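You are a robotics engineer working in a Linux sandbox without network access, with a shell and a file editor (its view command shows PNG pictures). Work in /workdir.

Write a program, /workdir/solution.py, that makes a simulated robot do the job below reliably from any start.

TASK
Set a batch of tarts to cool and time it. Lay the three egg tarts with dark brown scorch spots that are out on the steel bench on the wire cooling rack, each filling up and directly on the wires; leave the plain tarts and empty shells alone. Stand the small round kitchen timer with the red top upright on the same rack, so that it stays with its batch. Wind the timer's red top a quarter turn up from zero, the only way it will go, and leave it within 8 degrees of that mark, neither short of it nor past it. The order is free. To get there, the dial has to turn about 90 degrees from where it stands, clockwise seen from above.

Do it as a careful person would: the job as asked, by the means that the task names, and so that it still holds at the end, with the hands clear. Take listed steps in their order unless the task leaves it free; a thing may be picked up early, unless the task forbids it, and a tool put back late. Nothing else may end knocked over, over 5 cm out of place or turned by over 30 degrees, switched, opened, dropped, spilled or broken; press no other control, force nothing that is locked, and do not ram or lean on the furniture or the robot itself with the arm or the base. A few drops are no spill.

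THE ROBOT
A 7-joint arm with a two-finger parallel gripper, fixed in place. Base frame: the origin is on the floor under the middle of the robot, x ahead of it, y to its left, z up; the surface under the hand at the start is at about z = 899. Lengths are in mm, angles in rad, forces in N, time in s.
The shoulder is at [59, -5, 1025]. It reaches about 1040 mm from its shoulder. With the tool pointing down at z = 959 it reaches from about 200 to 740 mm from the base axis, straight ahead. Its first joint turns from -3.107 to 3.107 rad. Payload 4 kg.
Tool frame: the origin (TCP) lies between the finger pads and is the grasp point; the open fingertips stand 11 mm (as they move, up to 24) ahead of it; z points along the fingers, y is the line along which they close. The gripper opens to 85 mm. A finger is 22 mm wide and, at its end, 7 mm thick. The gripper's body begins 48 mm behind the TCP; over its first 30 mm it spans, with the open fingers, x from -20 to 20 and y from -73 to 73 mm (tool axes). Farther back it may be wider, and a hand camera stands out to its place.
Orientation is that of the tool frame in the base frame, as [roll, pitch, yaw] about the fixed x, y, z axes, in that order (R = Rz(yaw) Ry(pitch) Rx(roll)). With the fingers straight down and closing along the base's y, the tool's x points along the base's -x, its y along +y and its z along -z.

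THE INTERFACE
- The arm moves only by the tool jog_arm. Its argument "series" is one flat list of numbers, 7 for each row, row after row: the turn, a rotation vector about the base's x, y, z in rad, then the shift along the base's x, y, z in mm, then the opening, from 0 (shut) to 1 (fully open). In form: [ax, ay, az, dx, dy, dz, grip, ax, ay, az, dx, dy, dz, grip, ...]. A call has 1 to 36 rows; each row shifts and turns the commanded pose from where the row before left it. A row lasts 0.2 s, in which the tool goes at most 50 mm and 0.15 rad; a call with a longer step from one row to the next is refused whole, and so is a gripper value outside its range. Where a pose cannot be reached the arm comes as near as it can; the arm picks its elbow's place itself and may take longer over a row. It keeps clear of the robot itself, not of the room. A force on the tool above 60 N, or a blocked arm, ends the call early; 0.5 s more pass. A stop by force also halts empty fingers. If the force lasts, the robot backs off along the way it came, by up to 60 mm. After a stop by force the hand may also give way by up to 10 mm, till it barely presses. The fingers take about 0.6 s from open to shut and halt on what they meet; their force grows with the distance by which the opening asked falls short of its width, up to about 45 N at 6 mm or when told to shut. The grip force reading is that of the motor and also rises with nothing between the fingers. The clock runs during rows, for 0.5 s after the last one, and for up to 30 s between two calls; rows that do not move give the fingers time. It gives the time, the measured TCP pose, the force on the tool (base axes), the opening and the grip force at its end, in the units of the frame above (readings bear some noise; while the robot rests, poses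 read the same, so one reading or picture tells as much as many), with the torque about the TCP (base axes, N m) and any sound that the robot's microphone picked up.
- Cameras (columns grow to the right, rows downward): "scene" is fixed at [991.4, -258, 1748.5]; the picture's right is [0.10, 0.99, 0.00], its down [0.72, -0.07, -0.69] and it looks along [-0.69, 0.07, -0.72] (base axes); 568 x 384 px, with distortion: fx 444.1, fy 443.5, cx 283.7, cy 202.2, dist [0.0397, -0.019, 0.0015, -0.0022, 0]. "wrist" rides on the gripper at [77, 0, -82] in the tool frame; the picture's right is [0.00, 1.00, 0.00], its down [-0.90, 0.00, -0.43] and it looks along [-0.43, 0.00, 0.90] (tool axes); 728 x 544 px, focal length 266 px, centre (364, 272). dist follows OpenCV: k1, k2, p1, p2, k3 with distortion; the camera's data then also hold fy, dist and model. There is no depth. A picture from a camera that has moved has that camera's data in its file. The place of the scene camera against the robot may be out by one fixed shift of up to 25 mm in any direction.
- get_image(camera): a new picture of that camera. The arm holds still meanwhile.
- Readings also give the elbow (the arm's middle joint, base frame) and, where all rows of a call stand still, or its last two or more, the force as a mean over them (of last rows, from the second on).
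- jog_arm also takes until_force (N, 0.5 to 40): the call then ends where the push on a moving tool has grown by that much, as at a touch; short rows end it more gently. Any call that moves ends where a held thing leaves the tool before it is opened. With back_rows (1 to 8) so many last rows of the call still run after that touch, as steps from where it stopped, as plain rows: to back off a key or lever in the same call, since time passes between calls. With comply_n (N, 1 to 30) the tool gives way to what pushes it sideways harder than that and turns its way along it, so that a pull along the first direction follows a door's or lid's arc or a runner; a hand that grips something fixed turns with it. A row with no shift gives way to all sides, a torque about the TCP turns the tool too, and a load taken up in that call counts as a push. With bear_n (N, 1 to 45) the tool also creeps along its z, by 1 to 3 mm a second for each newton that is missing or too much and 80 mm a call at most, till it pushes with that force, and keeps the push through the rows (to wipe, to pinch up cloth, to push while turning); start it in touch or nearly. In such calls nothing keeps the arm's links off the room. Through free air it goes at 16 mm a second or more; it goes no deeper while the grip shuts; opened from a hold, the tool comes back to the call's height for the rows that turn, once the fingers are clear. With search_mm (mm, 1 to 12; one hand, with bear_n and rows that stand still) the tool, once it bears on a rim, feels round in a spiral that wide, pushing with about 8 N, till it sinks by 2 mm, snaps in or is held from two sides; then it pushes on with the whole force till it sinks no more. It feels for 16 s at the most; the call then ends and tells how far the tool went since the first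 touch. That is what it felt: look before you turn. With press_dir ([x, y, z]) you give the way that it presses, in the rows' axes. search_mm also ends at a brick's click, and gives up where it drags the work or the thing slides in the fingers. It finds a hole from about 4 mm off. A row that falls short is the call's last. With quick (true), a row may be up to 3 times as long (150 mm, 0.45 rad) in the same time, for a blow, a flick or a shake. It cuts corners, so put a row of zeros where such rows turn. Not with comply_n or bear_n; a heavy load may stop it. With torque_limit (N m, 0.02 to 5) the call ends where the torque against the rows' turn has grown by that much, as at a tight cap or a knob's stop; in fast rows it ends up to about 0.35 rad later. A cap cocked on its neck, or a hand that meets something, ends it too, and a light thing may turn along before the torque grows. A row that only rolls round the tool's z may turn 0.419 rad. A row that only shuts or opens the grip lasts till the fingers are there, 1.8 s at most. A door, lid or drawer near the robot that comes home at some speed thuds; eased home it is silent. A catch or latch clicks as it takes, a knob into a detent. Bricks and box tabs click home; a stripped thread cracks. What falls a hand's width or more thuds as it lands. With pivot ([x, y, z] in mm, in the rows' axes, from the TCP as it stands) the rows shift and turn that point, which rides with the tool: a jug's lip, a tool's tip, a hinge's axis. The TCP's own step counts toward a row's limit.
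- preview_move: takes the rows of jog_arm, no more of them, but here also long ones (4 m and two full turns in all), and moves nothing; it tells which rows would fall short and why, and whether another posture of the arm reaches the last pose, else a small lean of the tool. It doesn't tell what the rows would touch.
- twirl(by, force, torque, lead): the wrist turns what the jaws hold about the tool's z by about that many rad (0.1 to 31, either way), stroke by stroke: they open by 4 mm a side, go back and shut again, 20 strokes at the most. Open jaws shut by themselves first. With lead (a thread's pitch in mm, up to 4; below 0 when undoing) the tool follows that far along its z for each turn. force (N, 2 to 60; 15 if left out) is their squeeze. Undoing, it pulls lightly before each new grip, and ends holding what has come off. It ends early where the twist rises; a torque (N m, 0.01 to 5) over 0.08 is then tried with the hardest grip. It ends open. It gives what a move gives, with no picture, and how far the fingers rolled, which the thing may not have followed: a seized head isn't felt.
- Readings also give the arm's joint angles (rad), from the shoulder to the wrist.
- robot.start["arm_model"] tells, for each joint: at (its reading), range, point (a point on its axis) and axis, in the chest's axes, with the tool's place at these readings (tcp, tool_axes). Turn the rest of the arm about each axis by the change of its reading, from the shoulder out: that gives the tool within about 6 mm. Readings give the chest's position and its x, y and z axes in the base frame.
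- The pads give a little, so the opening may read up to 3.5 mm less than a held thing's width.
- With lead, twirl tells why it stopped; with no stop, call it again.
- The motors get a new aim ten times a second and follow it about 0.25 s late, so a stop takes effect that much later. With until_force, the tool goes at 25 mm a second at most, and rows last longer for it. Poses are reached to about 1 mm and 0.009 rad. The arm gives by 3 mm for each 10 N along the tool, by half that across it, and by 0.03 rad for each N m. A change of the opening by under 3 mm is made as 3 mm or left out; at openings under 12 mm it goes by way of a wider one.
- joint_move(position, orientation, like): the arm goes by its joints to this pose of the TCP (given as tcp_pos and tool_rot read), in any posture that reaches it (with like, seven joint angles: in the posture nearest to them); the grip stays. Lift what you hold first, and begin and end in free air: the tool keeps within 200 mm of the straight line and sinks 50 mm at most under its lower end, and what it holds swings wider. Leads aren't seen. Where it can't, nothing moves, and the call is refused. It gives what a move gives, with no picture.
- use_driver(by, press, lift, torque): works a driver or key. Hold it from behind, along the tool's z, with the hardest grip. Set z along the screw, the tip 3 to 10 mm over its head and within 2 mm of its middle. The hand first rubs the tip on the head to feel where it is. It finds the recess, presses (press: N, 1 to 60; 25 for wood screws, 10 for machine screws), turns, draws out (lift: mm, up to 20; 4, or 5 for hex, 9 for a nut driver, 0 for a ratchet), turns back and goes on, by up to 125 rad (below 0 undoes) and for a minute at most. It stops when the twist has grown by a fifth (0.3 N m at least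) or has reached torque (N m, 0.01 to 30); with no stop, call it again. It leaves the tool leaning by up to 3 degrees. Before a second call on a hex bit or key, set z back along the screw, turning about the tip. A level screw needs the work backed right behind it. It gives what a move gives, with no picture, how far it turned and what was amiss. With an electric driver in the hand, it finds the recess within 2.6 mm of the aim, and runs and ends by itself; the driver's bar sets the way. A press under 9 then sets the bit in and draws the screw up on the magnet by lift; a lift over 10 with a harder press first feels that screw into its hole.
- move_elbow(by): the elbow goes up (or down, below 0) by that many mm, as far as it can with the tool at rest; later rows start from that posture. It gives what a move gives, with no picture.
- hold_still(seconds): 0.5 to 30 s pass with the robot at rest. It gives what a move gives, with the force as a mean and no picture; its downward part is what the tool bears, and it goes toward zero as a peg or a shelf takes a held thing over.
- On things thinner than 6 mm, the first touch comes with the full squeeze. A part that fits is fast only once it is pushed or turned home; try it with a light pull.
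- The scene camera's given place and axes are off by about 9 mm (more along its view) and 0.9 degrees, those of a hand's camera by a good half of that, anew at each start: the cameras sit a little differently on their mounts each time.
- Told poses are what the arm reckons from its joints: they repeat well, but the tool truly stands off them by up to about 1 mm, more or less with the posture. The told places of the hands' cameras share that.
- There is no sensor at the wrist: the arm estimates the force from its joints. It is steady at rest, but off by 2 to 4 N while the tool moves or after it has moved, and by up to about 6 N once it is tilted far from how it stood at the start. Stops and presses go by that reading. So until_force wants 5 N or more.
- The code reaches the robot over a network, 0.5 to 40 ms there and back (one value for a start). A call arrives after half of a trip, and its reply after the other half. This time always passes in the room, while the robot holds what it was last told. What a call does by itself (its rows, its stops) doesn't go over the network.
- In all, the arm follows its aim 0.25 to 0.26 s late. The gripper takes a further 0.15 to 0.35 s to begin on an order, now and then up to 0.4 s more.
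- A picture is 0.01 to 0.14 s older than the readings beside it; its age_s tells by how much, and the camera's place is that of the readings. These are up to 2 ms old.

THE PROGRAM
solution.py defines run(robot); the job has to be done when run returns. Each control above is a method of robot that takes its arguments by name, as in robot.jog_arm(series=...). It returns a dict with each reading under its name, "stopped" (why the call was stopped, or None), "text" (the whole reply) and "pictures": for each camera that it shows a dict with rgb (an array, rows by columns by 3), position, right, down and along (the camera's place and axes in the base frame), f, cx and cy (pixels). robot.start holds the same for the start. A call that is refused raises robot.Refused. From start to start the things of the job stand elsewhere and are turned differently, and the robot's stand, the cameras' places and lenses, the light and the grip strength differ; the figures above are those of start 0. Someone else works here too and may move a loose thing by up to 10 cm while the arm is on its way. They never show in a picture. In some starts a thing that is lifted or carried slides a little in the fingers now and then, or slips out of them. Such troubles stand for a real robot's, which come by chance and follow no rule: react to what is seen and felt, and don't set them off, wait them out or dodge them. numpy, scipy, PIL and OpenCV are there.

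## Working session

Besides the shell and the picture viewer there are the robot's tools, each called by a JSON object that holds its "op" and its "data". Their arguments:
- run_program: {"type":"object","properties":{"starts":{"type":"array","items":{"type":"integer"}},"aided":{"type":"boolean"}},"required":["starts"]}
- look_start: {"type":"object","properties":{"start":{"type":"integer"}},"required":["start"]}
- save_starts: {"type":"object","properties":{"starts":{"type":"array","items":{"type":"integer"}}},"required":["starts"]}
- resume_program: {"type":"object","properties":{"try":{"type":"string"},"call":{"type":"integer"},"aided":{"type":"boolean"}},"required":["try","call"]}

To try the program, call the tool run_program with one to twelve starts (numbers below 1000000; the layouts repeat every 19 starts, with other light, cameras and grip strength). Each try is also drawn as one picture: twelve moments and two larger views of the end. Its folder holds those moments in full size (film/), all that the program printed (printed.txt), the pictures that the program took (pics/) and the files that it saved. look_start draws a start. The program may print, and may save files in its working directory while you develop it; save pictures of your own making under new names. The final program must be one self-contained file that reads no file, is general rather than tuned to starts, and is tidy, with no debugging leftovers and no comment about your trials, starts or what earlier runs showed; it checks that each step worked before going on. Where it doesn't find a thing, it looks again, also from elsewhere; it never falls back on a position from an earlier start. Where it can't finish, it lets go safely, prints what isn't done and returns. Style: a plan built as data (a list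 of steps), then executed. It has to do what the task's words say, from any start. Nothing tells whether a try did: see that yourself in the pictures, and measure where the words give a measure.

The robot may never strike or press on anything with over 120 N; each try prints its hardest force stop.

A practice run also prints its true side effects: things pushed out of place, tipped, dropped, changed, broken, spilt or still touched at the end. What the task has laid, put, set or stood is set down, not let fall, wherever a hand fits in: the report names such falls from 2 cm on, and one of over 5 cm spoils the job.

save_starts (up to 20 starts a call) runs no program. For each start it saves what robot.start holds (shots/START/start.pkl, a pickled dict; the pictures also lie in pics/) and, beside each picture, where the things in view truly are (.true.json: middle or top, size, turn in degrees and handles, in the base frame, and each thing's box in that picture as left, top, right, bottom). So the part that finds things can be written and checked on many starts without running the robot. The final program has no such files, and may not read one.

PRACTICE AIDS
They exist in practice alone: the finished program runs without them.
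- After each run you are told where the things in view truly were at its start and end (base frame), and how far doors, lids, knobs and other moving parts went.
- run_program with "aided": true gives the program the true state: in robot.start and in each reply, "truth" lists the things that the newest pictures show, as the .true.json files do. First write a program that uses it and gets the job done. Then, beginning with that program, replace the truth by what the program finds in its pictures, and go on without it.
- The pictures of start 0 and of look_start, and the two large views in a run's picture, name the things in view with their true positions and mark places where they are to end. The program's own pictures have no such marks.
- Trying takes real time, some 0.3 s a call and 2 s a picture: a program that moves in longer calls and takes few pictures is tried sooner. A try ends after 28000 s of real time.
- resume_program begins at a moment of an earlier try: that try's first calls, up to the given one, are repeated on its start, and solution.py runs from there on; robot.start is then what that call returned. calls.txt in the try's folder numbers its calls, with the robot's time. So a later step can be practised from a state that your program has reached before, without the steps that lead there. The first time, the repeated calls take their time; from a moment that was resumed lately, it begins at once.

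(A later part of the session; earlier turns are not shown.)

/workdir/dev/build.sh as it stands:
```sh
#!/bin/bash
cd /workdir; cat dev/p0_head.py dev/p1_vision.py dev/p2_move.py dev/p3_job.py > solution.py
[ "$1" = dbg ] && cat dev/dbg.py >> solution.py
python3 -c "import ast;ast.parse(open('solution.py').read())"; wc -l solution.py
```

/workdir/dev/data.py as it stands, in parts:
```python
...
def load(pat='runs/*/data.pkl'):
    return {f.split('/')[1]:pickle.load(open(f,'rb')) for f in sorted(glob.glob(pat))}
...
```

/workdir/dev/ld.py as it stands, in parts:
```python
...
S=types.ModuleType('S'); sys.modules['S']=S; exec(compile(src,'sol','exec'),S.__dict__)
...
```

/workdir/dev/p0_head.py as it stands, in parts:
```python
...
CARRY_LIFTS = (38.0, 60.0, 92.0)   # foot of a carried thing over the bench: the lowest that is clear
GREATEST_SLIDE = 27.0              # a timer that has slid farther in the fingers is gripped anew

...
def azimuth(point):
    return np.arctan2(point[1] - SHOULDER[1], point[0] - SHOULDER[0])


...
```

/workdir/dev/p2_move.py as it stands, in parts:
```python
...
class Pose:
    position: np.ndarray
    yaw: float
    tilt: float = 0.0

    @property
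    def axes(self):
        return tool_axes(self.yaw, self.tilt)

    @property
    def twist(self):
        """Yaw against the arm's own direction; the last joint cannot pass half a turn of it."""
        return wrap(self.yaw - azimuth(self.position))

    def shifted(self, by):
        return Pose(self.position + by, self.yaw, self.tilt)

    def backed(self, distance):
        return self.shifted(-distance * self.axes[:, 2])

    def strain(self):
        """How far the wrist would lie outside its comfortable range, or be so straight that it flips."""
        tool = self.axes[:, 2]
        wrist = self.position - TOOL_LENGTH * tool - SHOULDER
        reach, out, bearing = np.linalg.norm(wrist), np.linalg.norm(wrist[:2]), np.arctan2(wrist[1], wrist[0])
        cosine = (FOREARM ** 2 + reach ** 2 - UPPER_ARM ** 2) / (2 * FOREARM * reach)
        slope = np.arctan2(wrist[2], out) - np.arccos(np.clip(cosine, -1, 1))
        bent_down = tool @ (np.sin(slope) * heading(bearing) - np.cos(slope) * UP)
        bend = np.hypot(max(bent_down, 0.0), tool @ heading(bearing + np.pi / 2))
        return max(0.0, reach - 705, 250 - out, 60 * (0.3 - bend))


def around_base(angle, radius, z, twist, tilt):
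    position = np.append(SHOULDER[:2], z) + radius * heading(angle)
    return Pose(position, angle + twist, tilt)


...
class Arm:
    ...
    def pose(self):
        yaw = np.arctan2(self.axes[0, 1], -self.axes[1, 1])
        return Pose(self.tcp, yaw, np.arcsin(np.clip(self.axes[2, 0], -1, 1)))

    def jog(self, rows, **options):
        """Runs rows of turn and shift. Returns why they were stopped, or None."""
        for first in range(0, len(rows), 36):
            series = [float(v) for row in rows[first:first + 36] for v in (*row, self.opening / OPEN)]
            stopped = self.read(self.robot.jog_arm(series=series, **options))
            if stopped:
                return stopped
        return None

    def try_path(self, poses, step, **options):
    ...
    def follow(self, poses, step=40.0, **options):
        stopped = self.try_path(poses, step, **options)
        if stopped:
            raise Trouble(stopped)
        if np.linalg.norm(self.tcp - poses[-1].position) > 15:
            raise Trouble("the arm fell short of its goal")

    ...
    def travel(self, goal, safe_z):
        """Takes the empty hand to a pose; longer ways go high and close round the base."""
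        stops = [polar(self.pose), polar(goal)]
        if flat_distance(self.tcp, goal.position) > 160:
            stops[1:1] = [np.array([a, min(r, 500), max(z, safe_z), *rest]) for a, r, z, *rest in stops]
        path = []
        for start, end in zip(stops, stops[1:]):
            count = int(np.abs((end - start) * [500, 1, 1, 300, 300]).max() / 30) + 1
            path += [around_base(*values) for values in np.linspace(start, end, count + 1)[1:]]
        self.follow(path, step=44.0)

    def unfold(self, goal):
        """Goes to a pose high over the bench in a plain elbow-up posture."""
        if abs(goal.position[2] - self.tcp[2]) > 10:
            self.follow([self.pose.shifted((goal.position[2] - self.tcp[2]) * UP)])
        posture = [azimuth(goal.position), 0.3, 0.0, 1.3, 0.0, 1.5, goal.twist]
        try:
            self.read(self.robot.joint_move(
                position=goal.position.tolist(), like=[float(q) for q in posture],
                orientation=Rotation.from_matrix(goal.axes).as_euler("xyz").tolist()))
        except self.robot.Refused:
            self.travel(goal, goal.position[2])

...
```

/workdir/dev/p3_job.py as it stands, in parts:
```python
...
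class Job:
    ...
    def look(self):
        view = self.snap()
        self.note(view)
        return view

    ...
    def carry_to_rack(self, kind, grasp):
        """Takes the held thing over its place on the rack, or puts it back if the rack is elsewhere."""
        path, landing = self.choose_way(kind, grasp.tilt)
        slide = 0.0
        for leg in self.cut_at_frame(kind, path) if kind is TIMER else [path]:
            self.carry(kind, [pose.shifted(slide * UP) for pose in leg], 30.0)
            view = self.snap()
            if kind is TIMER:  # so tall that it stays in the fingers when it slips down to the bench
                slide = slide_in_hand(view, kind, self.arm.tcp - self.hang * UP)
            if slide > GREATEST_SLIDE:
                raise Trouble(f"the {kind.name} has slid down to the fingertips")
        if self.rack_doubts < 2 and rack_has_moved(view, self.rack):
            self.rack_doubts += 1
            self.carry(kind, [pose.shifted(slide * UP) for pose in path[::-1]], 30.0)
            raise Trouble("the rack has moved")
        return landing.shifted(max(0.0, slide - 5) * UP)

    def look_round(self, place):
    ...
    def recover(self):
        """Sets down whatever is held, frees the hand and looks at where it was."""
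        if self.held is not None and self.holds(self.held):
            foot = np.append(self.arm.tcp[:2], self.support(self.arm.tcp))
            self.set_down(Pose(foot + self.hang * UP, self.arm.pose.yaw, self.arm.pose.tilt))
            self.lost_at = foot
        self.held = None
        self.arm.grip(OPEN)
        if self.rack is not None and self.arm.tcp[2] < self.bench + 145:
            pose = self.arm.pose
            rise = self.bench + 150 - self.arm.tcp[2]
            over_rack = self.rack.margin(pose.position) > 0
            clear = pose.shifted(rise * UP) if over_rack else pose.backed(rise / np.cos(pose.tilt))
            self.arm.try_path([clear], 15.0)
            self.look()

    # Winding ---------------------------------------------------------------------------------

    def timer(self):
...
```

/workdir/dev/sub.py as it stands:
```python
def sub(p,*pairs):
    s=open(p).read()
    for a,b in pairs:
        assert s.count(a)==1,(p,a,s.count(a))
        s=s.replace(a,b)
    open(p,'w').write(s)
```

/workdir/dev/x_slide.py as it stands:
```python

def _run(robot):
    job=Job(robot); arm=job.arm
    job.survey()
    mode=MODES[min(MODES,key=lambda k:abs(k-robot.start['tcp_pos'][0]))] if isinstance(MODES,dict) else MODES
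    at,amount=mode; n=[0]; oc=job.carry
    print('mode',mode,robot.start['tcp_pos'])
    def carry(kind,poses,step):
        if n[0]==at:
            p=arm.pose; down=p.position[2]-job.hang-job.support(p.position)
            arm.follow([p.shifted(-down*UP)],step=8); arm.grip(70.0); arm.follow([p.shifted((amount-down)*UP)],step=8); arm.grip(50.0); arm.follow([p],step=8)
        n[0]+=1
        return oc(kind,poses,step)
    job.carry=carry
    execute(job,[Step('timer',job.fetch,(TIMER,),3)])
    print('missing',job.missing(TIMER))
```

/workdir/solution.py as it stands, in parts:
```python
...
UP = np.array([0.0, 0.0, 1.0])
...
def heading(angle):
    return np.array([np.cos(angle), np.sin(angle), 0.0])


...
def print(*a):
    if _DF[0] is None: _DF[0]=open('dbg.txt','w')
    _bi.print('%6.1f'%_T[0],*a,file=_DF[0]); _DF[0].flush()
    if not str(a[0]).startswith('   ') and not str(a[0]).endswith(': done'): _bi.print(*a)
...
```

```bash
cd /workdir && cat > /tmp/e4.py <<'E'
import sys; sys.path.insert(0,'dev')
from sub import sub
sub('dev/p2_move.py',
('''        """How far the wrist would lie outside its comfortable range, or be so straight that it flips."""
''','''        """How far the wrist would be out of easy reach, bent to its stop, or so straight that it flips."""
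'''),
('''        return max(0.0, reach - 705, 250 - out, 60 * (0.3 - bend))
''','''        fold = np.arccos(np.clip(tool @ (np.cos(slope) * heading(bearing) + np.sin(slope) * UP), -1, 1))
        return max(0.0, reach - 705, 250 - out, 60 * (0.3 - bend), 200 * (fold - 1.95))
'''),
('''            stops[1:1] = [np.array([a, min(r, 500), max(z, safe_z), *rest]) for a, r, z, *rest in stops]
''','''            stops[1:1] = [np.array([angle, min(radius, 500), max(z, safe_z), twist, tilt * (abs(twist) < 1.7)])
                          for angle, radius, z, twist, tilt in stops]
'''))
E
python3 /tmp/e4.py; cat > /tmp/t.py <<'E'
import sys; sys.path.insert(0,'dev')
from ld import *
np.set_printoptions(precision=2)
E=[]
for f in sorted(glob.glob('runs/039*/calls.pkl'))+glob.glob('runs/046*/calls.pkl'):
    for c in pickle.load(open(f,'rb'))[3:]:
        R=S.Rotation.from_euler('xyz',c['tool_rot']).as_matrix(); tool=R[:,2]
        wrist=np.array(c['tcp_pos'])-S.TOOL_LENGTH*tool-S.SHOULDER
        reach,out,b=np.linalg.norm(wrist),np.linalg.norm(wrist[:2]),np.arctan2(wrist[1],wrist[0])
        co=(S.FOREARM**2+reach**2-S.UPPER_ARM**2)/(2*S.FOREARM*reach); sl=np.arctan2(wrist[2],out)-np.arccos(np.clip(co,-1,1))
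        fold=np.arccos(tool@(np.cos(sl)*S.heading(b)+np.sin(sl)*S.UP))
        E.append((c['joint angles'][5],fold))
E=np.array(E); h=E[E[:,0]>1.8]; print(len(h),np.percentile(h[:,1]-h[:,0],[0,50,100]),h[np.argsort(h[:,0])][-8:])
st=pickle.load(open('shots/1000/start.pkl','rb')); print([j['range'] for j in st['arm_model']['joints']] if 'joints' in st['arm_model'] else st['arm_model'])
E
python3 /tmp/t.py; dev/build.sh dbg; cat dev/x_slide.py >> solution.py; echo "MODES=(1,34)" >> solution.py
```

```text
148 [-0.11 -0.01  0.08] [[2.04 2.12]
 [2.04 2.12]
 [2.04 2.12]
 [2.05 2.12]
 [2.05 2.12]
 [2.05 2.12]
 [2.05 2.12]
 [2.05 2.12]]
{'at': [2.19004, -0.34767, 1.33291, 1.35909, 0.35221, 1.8497, 2.3712], 'range': [[-3.05433, 3.05433], [-2.19911, 2.19911], [-3.05433, 3.05433], [0.03491, 2.53073], [-3.05433, 3.05433], [-2.04204, 2.04204], [-3.05433, 3.05433]], 'point': [[60.0, 0.0, -128.4], [64.4, 3.1, 0.0], [111.2, -51.5, 197.8], [148.2, -106.0, 397.7], [287.3, 37.4, 457.4], [360.2, 108.5, 486.6], [360.2, 108.6, 319.1]], 'axis': [[0.0, 0.0, 1.0], [-0.8143, -0.5804, 0.0], [-0.1977, 0.2774, -0.9402], [-0.7222, 0.6073, 0.3311], [-0.6895, -0.6696, -0.276], [-0.6965, 0.7175, -0.0005], [-0.0009, -0.0003, 1.0]], 'slides': [False, False, False, False, False, False, False], 'tcp': [360.4, 108.7, 177.1], 'tool_axes': [[-1.0, -0.0001, -0.0009], [-0.0001, 1.0, 0.0003], [0.0009, 0.0003, -1.0]]}
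1271 solution.py
```

{"op": "run_program", "data": {"starts": [781318,41808,817595], "aided": true}}

```text
start 781318: the program ran to its end; ended at 151 s after 104 calls; force stops 0; side effects: none; picture: runs/047_start781318/film.png
truly, at the start (base frame, mm): portuguese egg tart middle [16.0, -590.0, 914.0], turned -137.0 degrees; cooling rack top [338.0, -349.0, 917.0], turned -131.0 degrees; portuguese egg tart middle [194.0, -639.0, 914.0], turned -14.0 degrees; portuguese egg tart middle [650.0, 78.0, 914.0], turned -155.0 degrees; kitchen timer middle [615.0, -98.0, 916.0], turned -155.0 degrees; dial middle [615.0, -98.0, 946.0], turned to 0.0 degrees (shut 0.0, open 355.0); cooling rack middle [338.0, -349.0, 908.0], turned -131.0 degrees
truly, at the end (base frame, mm): portuguese egg tart middle [16.0, -590.0, 914.0], turned -137.0 degrees; cooling rack top [338.0, -349.0, 917.0], turned -131.0 degrees; portuguese egg tart middle [194.0, -639.0, 914.0], turned -14.0 degrees; portuguese egg tart middle [650.0, 78.0, 914.0], turned -155.0 degrees; kitchen timer middle [373.0, -385.0, 934.0], turned -173.0 degrees; dial middle [373.0, -385.0, 964.0], turned to 0.0 degrees (shut 0.0, open 355.0); cooling rack middle [338.0, -349.0, 908.0], turned -131.0 degrees; pastry brush middle [507.0, -466.0, 906.0], turned -131.0 degrees; kitchen scale tare button middle [429.0, -646.0, 918.0], slid to -0.0 (shut 0.0, open 2.0); egg wash bowl middle [622.0, -509.0, 922.0], turned -131.0 degrees
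truly, parts that move: dial turns from 0 (shut) to 355 (open) degrees: 0 at the start, 0 to 0.6 on the way, 0 at the end; mini oven temperature dial turns from 0 (shut) to 270 (open) degrees: 0 at the start, 0 to 0 on the way, 0 at the end; mini oven timer dial turns from 0 (shut) to 270 (open) degrees: 0 at the start, 0 to 0 on the way, 0 at the end; kitchen scale tare button slides from 0 (shut) to 2 (open) mm: -0 at the start, -0 to -0 on the way, -0 at the end; pastry tool drawer slides from 0 (shut) to 350 (open) mm: 0 at the start, 0 to 0 on the way, 0 at the end
mode (1, 34) [356.3, -121.3, 1182.6]
timer: the timer has slid down to the fingertips
timer: the timer has slid down to the fingertips
missing 0
J |q3| 0.81 |q5| 0.65 q6 1.12..1.92 |q7| 2.15 q4 1.71

start 41808: the program ran to its end; ended at 127 s after 83 calls; force stops 0; side effects: none; picture: runs/047_start41808/film.png
truly, at the start (base frame, mm): portuguese egg tart middle [152.0, -617.0, 914.0], turned -143.0 degrees; cooling rack top [342.0, -268.0, 917.0], turned -135.0 degrees; portuguese egg tart middle [20.0, -667.0, 914.0], turned -67.0 degrees; portuguese egg tart middle [651.0, -188.0, 914.0], turned 72.0 degrees; kitchen timer middle [544.0, 6.0, 916.0], turned 95.0 degrees; dial middle [544.0, 6.0, 946.0], turned to 0.0 degrees (shut 0.0, open 355.0); cooling rack middle [342.0, -268.0, 908.0], turned -135.0 degrees; tongs middle [212.0, -686.0, 914.0], turned -136.0 degrees; stationery drawer middle [215.0, -528.0, 756.0], slid to 0.0 (shut 0.0, open 350.0); pastry brush middle [475.0, -471.0, 906.0], turned -136.0 degrees
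truly, at the end (base frame, mm): portuguese egg tart middle [152.0, -617.0, 914.0], turned -143.0 degrees; cooling rack top [316.0, -300.0, 917.0], turned -134.0 degrees; portuguese egg tart middle [20.0, -667.0, 914.0], turned -67.0 degrees; portuguese egg tart middle [651.0, -188.0, 914.0], turned 72.0 degrees; kitchen timer middle [352.0, -334.0, 934.0], turned 88.0 degrees; dial middle [352.0, -334.0, 964.0], turned to 0.3 degrees (shut 0.0, open 355.0); cooling rack middle [316.0, -300.0, 908.0], turned -134.0 degrees; pastry brush middle [475.0, -471.0, 906.0], turned -136.0 degrees; kitchen scale tare button middle [380.0, -643.0, 918.0], slid to -0.0 (shut 0.0, open 2.0); egg wash bowl middle [585.0, -525.0, 922.0], turned -136.0 degrees
truly, parts that move: dial turns from 0 (shut) to 355 (open) degrees: 0 at the start, 0 to 0.3 on the way, 0.3 at the end; stationery drawer slides from 0 (shut) to 350 (open) mm: 0 at the start, 0 to 0 on the way, 0 at the end; mini oven temperature dial turns from 0 (shut) to 270 (open) degrees: 0 at the start, 0 to 0 on the way, 0 at the end; mini oven timer dial turns from 0 (shut) to 270 (open) degrees: 0 at the start, 0 to 0 on the way, 0 at the end; kitchen scale tare button slides from 0 (shut) to 2 (open) mm: -0 at the start, -0 to -0 on the way, -0 at the end; pastry tool drawer slides from 0 (shut) to 350 (open) mm: 0 at the start, 0 to 0 on the way, 0 at the end
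mode (1, 34) [110.0, -359.8, 1152.8]
timer: the timer has slid down to the fingertips
missing 0
J |q3| 0.81 |q5| 0.71 q6 1.02..2.00 |q7| 2.59 q4 1.72

start 817595: the program ran to its end; ended at 128 s after 84 calls; force stops 0; side effects: none; picture: runs/047_start817595/film.png
truly, at the start (base frame, mm): portuguese egg tart middle [12.0, -656.0, 919.0], turned -165.0 degrees; cooling rack top [267.0, -338.0, 922.0], turned -137.0 degrees; portuguese egg tart middle [163.0, -799.0, 919.0], turned 130.0 degrees; portuguese egg tart middle [562.0, 1.0, 919.0], turned 13.0 degrees; kitchen timer middle [573.0, -149.0, 921.0], turned -32.0 degrees; dial middle [573.0, -149.0, 951.0], turned to 0.0 degrees (shut 0.0, open 355.0); cooling rack middle [267.0, -338.0, 913.0], turned -137.0 degrees; tongs middle [160.0, -685.0, 919.0], turned -137.0 degrees; pastry brush middle [424.0, -472.0, 911.0], turned -137.0 degrees; kitchen scale tare button middle [328.0, -644.0, 923.0], slid to -0.0 (shut 0.0, open 2.0); stationery drawer middle [168.0, -532.0, 761.0], slid to 0.0 (shut 0.0, open 350.0)
truly, at the end (base frame, mm): portuguese egg tart middle [12.0, -656.0, 919.0], turned -165.0 degrees; cooling rack top [236.0, -360.0, 922.0], turned -140.0 degrees; portuguese egg tart middle [163.0, -799.0, 919.0], turned 130.0 degrees; portuguese egg tart middle [562.0, 1.0, 919.0], turned 13.0 degrees; kitchen timer middle [272.0, -399.0, 939.0], turned -55.0 degrees; dial middle [272.0, -399.0, 969.0], turned to 0.0 degrees (shut 0.0, open 355.0); cooling rack middle [236.0, -360.0, 913.0], turned -140.0 degrees; pastry brush middle [424.0, -472.0, 911.0], turned -137.0 degrees; kitchen scale tare button middle [328.0, -644.0, 923.0], slid to -0.0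 (shut 0.0, open 2.0); tongs middle [160.0, -685.0, 919.0], turned -137.0 degrees; egg wash bowl middle [534.0, -527.0, 927.0], turned -137.0 degrees
truly, parts that move: dial turns from 0 (shut) to 355 (open) degrees: 0 at the start, 0 to 0.3 on the way, 0 at the end; kitchen scale tare button slides from 0 (shut) to 2 (open) mm: -0 at the start, -0 to -0 on the way, -0 at the end; stationery drawer slides from 0 (shut) to 350 (open) mm: 0 at the start, 0 to 0 on the way, 0 at the end; mini oven temperature dial turns from 0 (shut) to 270 (open) degrees: 0 at the start, 0 to 0 on the way, 0 at the end; mini oven timer dial turns from 0 (shut) to 270 (open) degrees: 0 at the start, 0 to 0 on the way, 0 at the end; mini oven door turns from 0 (shut) to 88 (open) degrees: -0 at the start, -0 to -0 on the way, -0 at the end
mode (1, 34) [112.4, -359.3, 1154.7]
timer: the timer has slid down to the fingertips
missing 0
J |q3| 0.82 |q5| 0.84 q6 0.74..1.96 |q7| 2.56 q4 1.88
```

```bash
cd /workdir && cut -c1-200 runs/047_start781318/dbg.txt | sed -n 5,36p; grep slide_in runs/047*/dbg.txt | cut -c1-70
```

```text
  29.1 mode (1, 34) [356.3, -121.3, 1182.6]
  40.4    . line_up (timer[ 610.3 -101.3  899. ]) -> (timer[614.5 -97.5 898. ], P[614.5 -97.5 934. ] y-40 t0 s0) bench 897.7
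  43.8    . fit timer [ 0.4 -0.8  0.5] q0.58
  45.7    . grip (50.00) -> None gap 61.6 sq 39.4 at [614.2 -97.8 933.9]
  51.0    . choose_way (timer, 0.00) -> (path19 zmax0, P[ 372.4 -383.9  951.9] y-51 t0 s0) bench 897.7
  53.3    . slide_in_hand  -> 28.00 
  53.3 timer: the timer has slid down to the fingertips
  54.8    ! t 54.8 stopped in row 4: the force on the tool changed by as much a [ 528.8 -200.1  966.5] [0.6, -0.6, 0.4] gap 61.6 sq 39.0
  56.0    ! t 56.0 stopped in row 4: the force on the tool changed by as much a [ 528.6 -199.8  966.5] [0.4, -0.9, 0.6] gap 61.6 sq 38.7
  58.0    . grip (85.00) -> None gap 85.1 sq 0.1 at [ 528.6 -199.8  966.5]
  61.1    . grip (85.00) -> None gap 85.1 sq 0.0 at [ 528.2 -199.8 1051.2]
  66.6    . find_rack  -> R[ 333.1 -349.9  915.7] -40.9 
  66.6    . inspect_rack () -> None (tart[648.4  81.9 899. ], tart[  15.1 -586.6  897.7], tart[ 193.1 -634.1  897.7], timer[ 528.5 -195.9  897.7])
  74.2    . find_tipped_tart  -> None 
  81.8    . line_up (timer[ 529.  -200.3  897.5]) -> (timer[ 528.8 -199.3  898.2], P[ 528.8 -199.3  934.2] y-40 t0 s0) bench 897.6
  85.2    . fit timer [ 0.5 -0.9  0.4] q0.65
  87.1    . grip (50.00) -> None gap 62.0 sq 39.3 at [ 528.7 -199.3  934.3]
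  92.2    . choose_way (timer, 0.00) -> (path13 zmax0, P[ 372.4 -383.9  952.3] y-51 t0 s0) bench 897.6
  95.8    . grip (70.00) -> None gap 70.0 sq 0.1 at [ 528.6 -198.8  934.3]
  99.9    . grip (50.00) -> None gap 61.6 sq 38.6 at [ 529.1 -199.3  967.5]
 101.5    . slide_in_hand  -> 32.00 
 101.5 timer: the timer has slid down to the fingertips
 103.0    ! t 103.0 stopped in row 4: the force on the tool changed by as much a [ 528.3 -199.9  967.6] [1.1, -0.7, 0.1] gap 61.6 sq 39.2
 104.2    ! t 104.2 stopped in row 4: the force on the tool changed by as much a [ 528.4 -199.7  967.6] [0.6, -0.5, 0.5] gap 61.6 sq 38.5
 106.0    . grip (85.00) -> None gap 85.1 sq 0.0 at [ 528.4 -199.7  967.6]
 109.1    . grip (85.00) -> None gap 85.1 sq 0.0 at [ 528.4 -200.2 1052.3]
 111.8    . find_rack  -> R[ 333.1 -349.9  915.6] -40.9 
 111.8    . inspect_rack () -> None (tart[648.4  81.9 899. ], tart[  14.5 -586.7  897.6], tart[ 193.  -634.   897.6], timer[ 527.7 -195.4  897.6])
 120.3    . find_tipped_tart  -> None 
 127.2    . line_up (timer[ 530.3 -198.3  895.7]) -> (timer[ 527.9 -199.   898.7], P[ 527.9 -199.   934.7] y-40 t0 s0) bench 897.7
 130.9    . fit timer [ 0.7 -0.9  0. ] q0.67
 132.8    . grip (50.00) -> None gap 62.0 sq 38.8 at [ 527.5 -199.3  935. ]
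runs/047_start41808/dbg.txt:  50.4    . slide_in_hand  -> 2.00 
runs/047_start41808/dbg.txt:  60.2    . slide_in_hand  -> 34.00 
runs/047_start41808/dbg.txt: 115.6    . slide_in_hand  -> 2.00 
runs/047_start41808/dbg.txt: 117.2    . slide_in_hand  -> 2.00 
runs/047_start41808/dbg.txt: 120.1    . slide_in_hand  -> 2.00 
runs/047_start781318/dbg.txt:  53.3    . slide_in_hand  -> 28.00 
runs/047_start781318/dbg.txt: 101.5    . slide_in_hand  -> 32.00 
runs/047_start781318/dbg.txt: 139.1    . slide_in_hand  -> -0.00 
runs/047_start781318/dbg.txt: 140.6    . slide_in_hand  -> -0.00 
runs/047_start781318/dbg.txt: 143.3    . slide_in_hand  -> -0.00 
runs/047_start817595/dbg.txt:  49.9    . slide_in_hand  -> -0.00 
runs/047_start817595/dbg.txt:  58.9    . slide_in_hand  -> 34.00 
runs/047_start817595/dbg.txt: 113.8    . slide_in_hand  -> -0.00 
runs/047_start817595/dbg.txt: 115.3    . slide_in_hand  -> -0.00 
runs/047_start817595/dbg.txt: 118.3    . slide_in_hand  -> -0.00 
```

```bash
cd /workdir && cat > /tmp/e5.py <<'E'
import sys; sys.path.insert(0,'dev')
from sub import sub
sub('dev/p0_head.py',('GREATEST_SLIDE = 27.0','GREATEST_SLIDE = 25.0'))
sub('dev/p2_move.py',
('''            self.follow([self.pose.shifted((goal.position[2] - self.tcp[2]) * UP)])
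''','''            self.try_path([self.pose.shifted((goal.position[2] - self.tcp[2]) * UP)], 40.0)
'''),
('''    def jog(self, rows, **options):
''','''    @property
    def at_a_stop(self):
        low, high = np.transpose(self.robot.start["arm_model"]["range"])
        return np.minimum(self.joints - low, high - self.joints).min() < 0.02

    def jog(self, rows, **options):
'''),
('''            stops[1:1] = [np.array([angle, min(radius, 500), max(z, safe_z), twist, tilt * (abs(twist) < 1.7)])
                          for angle, radius, z, twist, tilt in stops]
''','''            stops[1:1] = [np.array([angle, min(out, 500), max(z, safe_z), twist, tilt * (abs(twist) < 1.7)])
                          for angle, out, z, twist, tilt in stops]
'''))
sub('dev/p3_job.py',
('''        return landing.shifted(max(0.0, slide - 5) * UP)
''','''        return landing
'''),
('''            self.arm.try_path([clear], 15.0)
            self.look()
''','''            self.arm.try_path([clear], 15.0)
            self.look()
        if self.arm.at_a_stop:
            self.arm.unfold(around_base(azimuth(self.arm.tcp), 450, self.bench + 300, 0.0, 0.0))
'''))
E
python3 /tmp/e5.py; dev/build.sh dbg; python3 - <<'E'
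import random
random.seed(77)
for k in range(4):
    print([random.randrange(6000,52000)*19+l for l in range(19)])
E
```

```text
1278 solution.py
[428678, 519803, 359691, 413443, 354468, 257265, 477989, 706997, 808686, 875225, 410125, 295138, 806182, 899283, 937227, 737367, 117037, 462591, 149320]
[733039, 329005, 352110, 745696, 597820, 341701, 526762, 514299, 260061, 222556, 800081, 438189, 778898, 698814, 369241, 394911, 352694, 203507, 214813]
[363185, 982168, 811416, 658942, 855270, 784838, 209006, 238324, 378032, 523516, 223279, 232191, 832345, 688326, 212795, 783879, 246598, 452597, 667811]
[894805, 801402, 265261, 551573, 773589, 184210, 617145, 839332, 868080, 775152, 422570, 386889, 827082, 702082, 615367, 286269, 592569, 129939, 157718]
```

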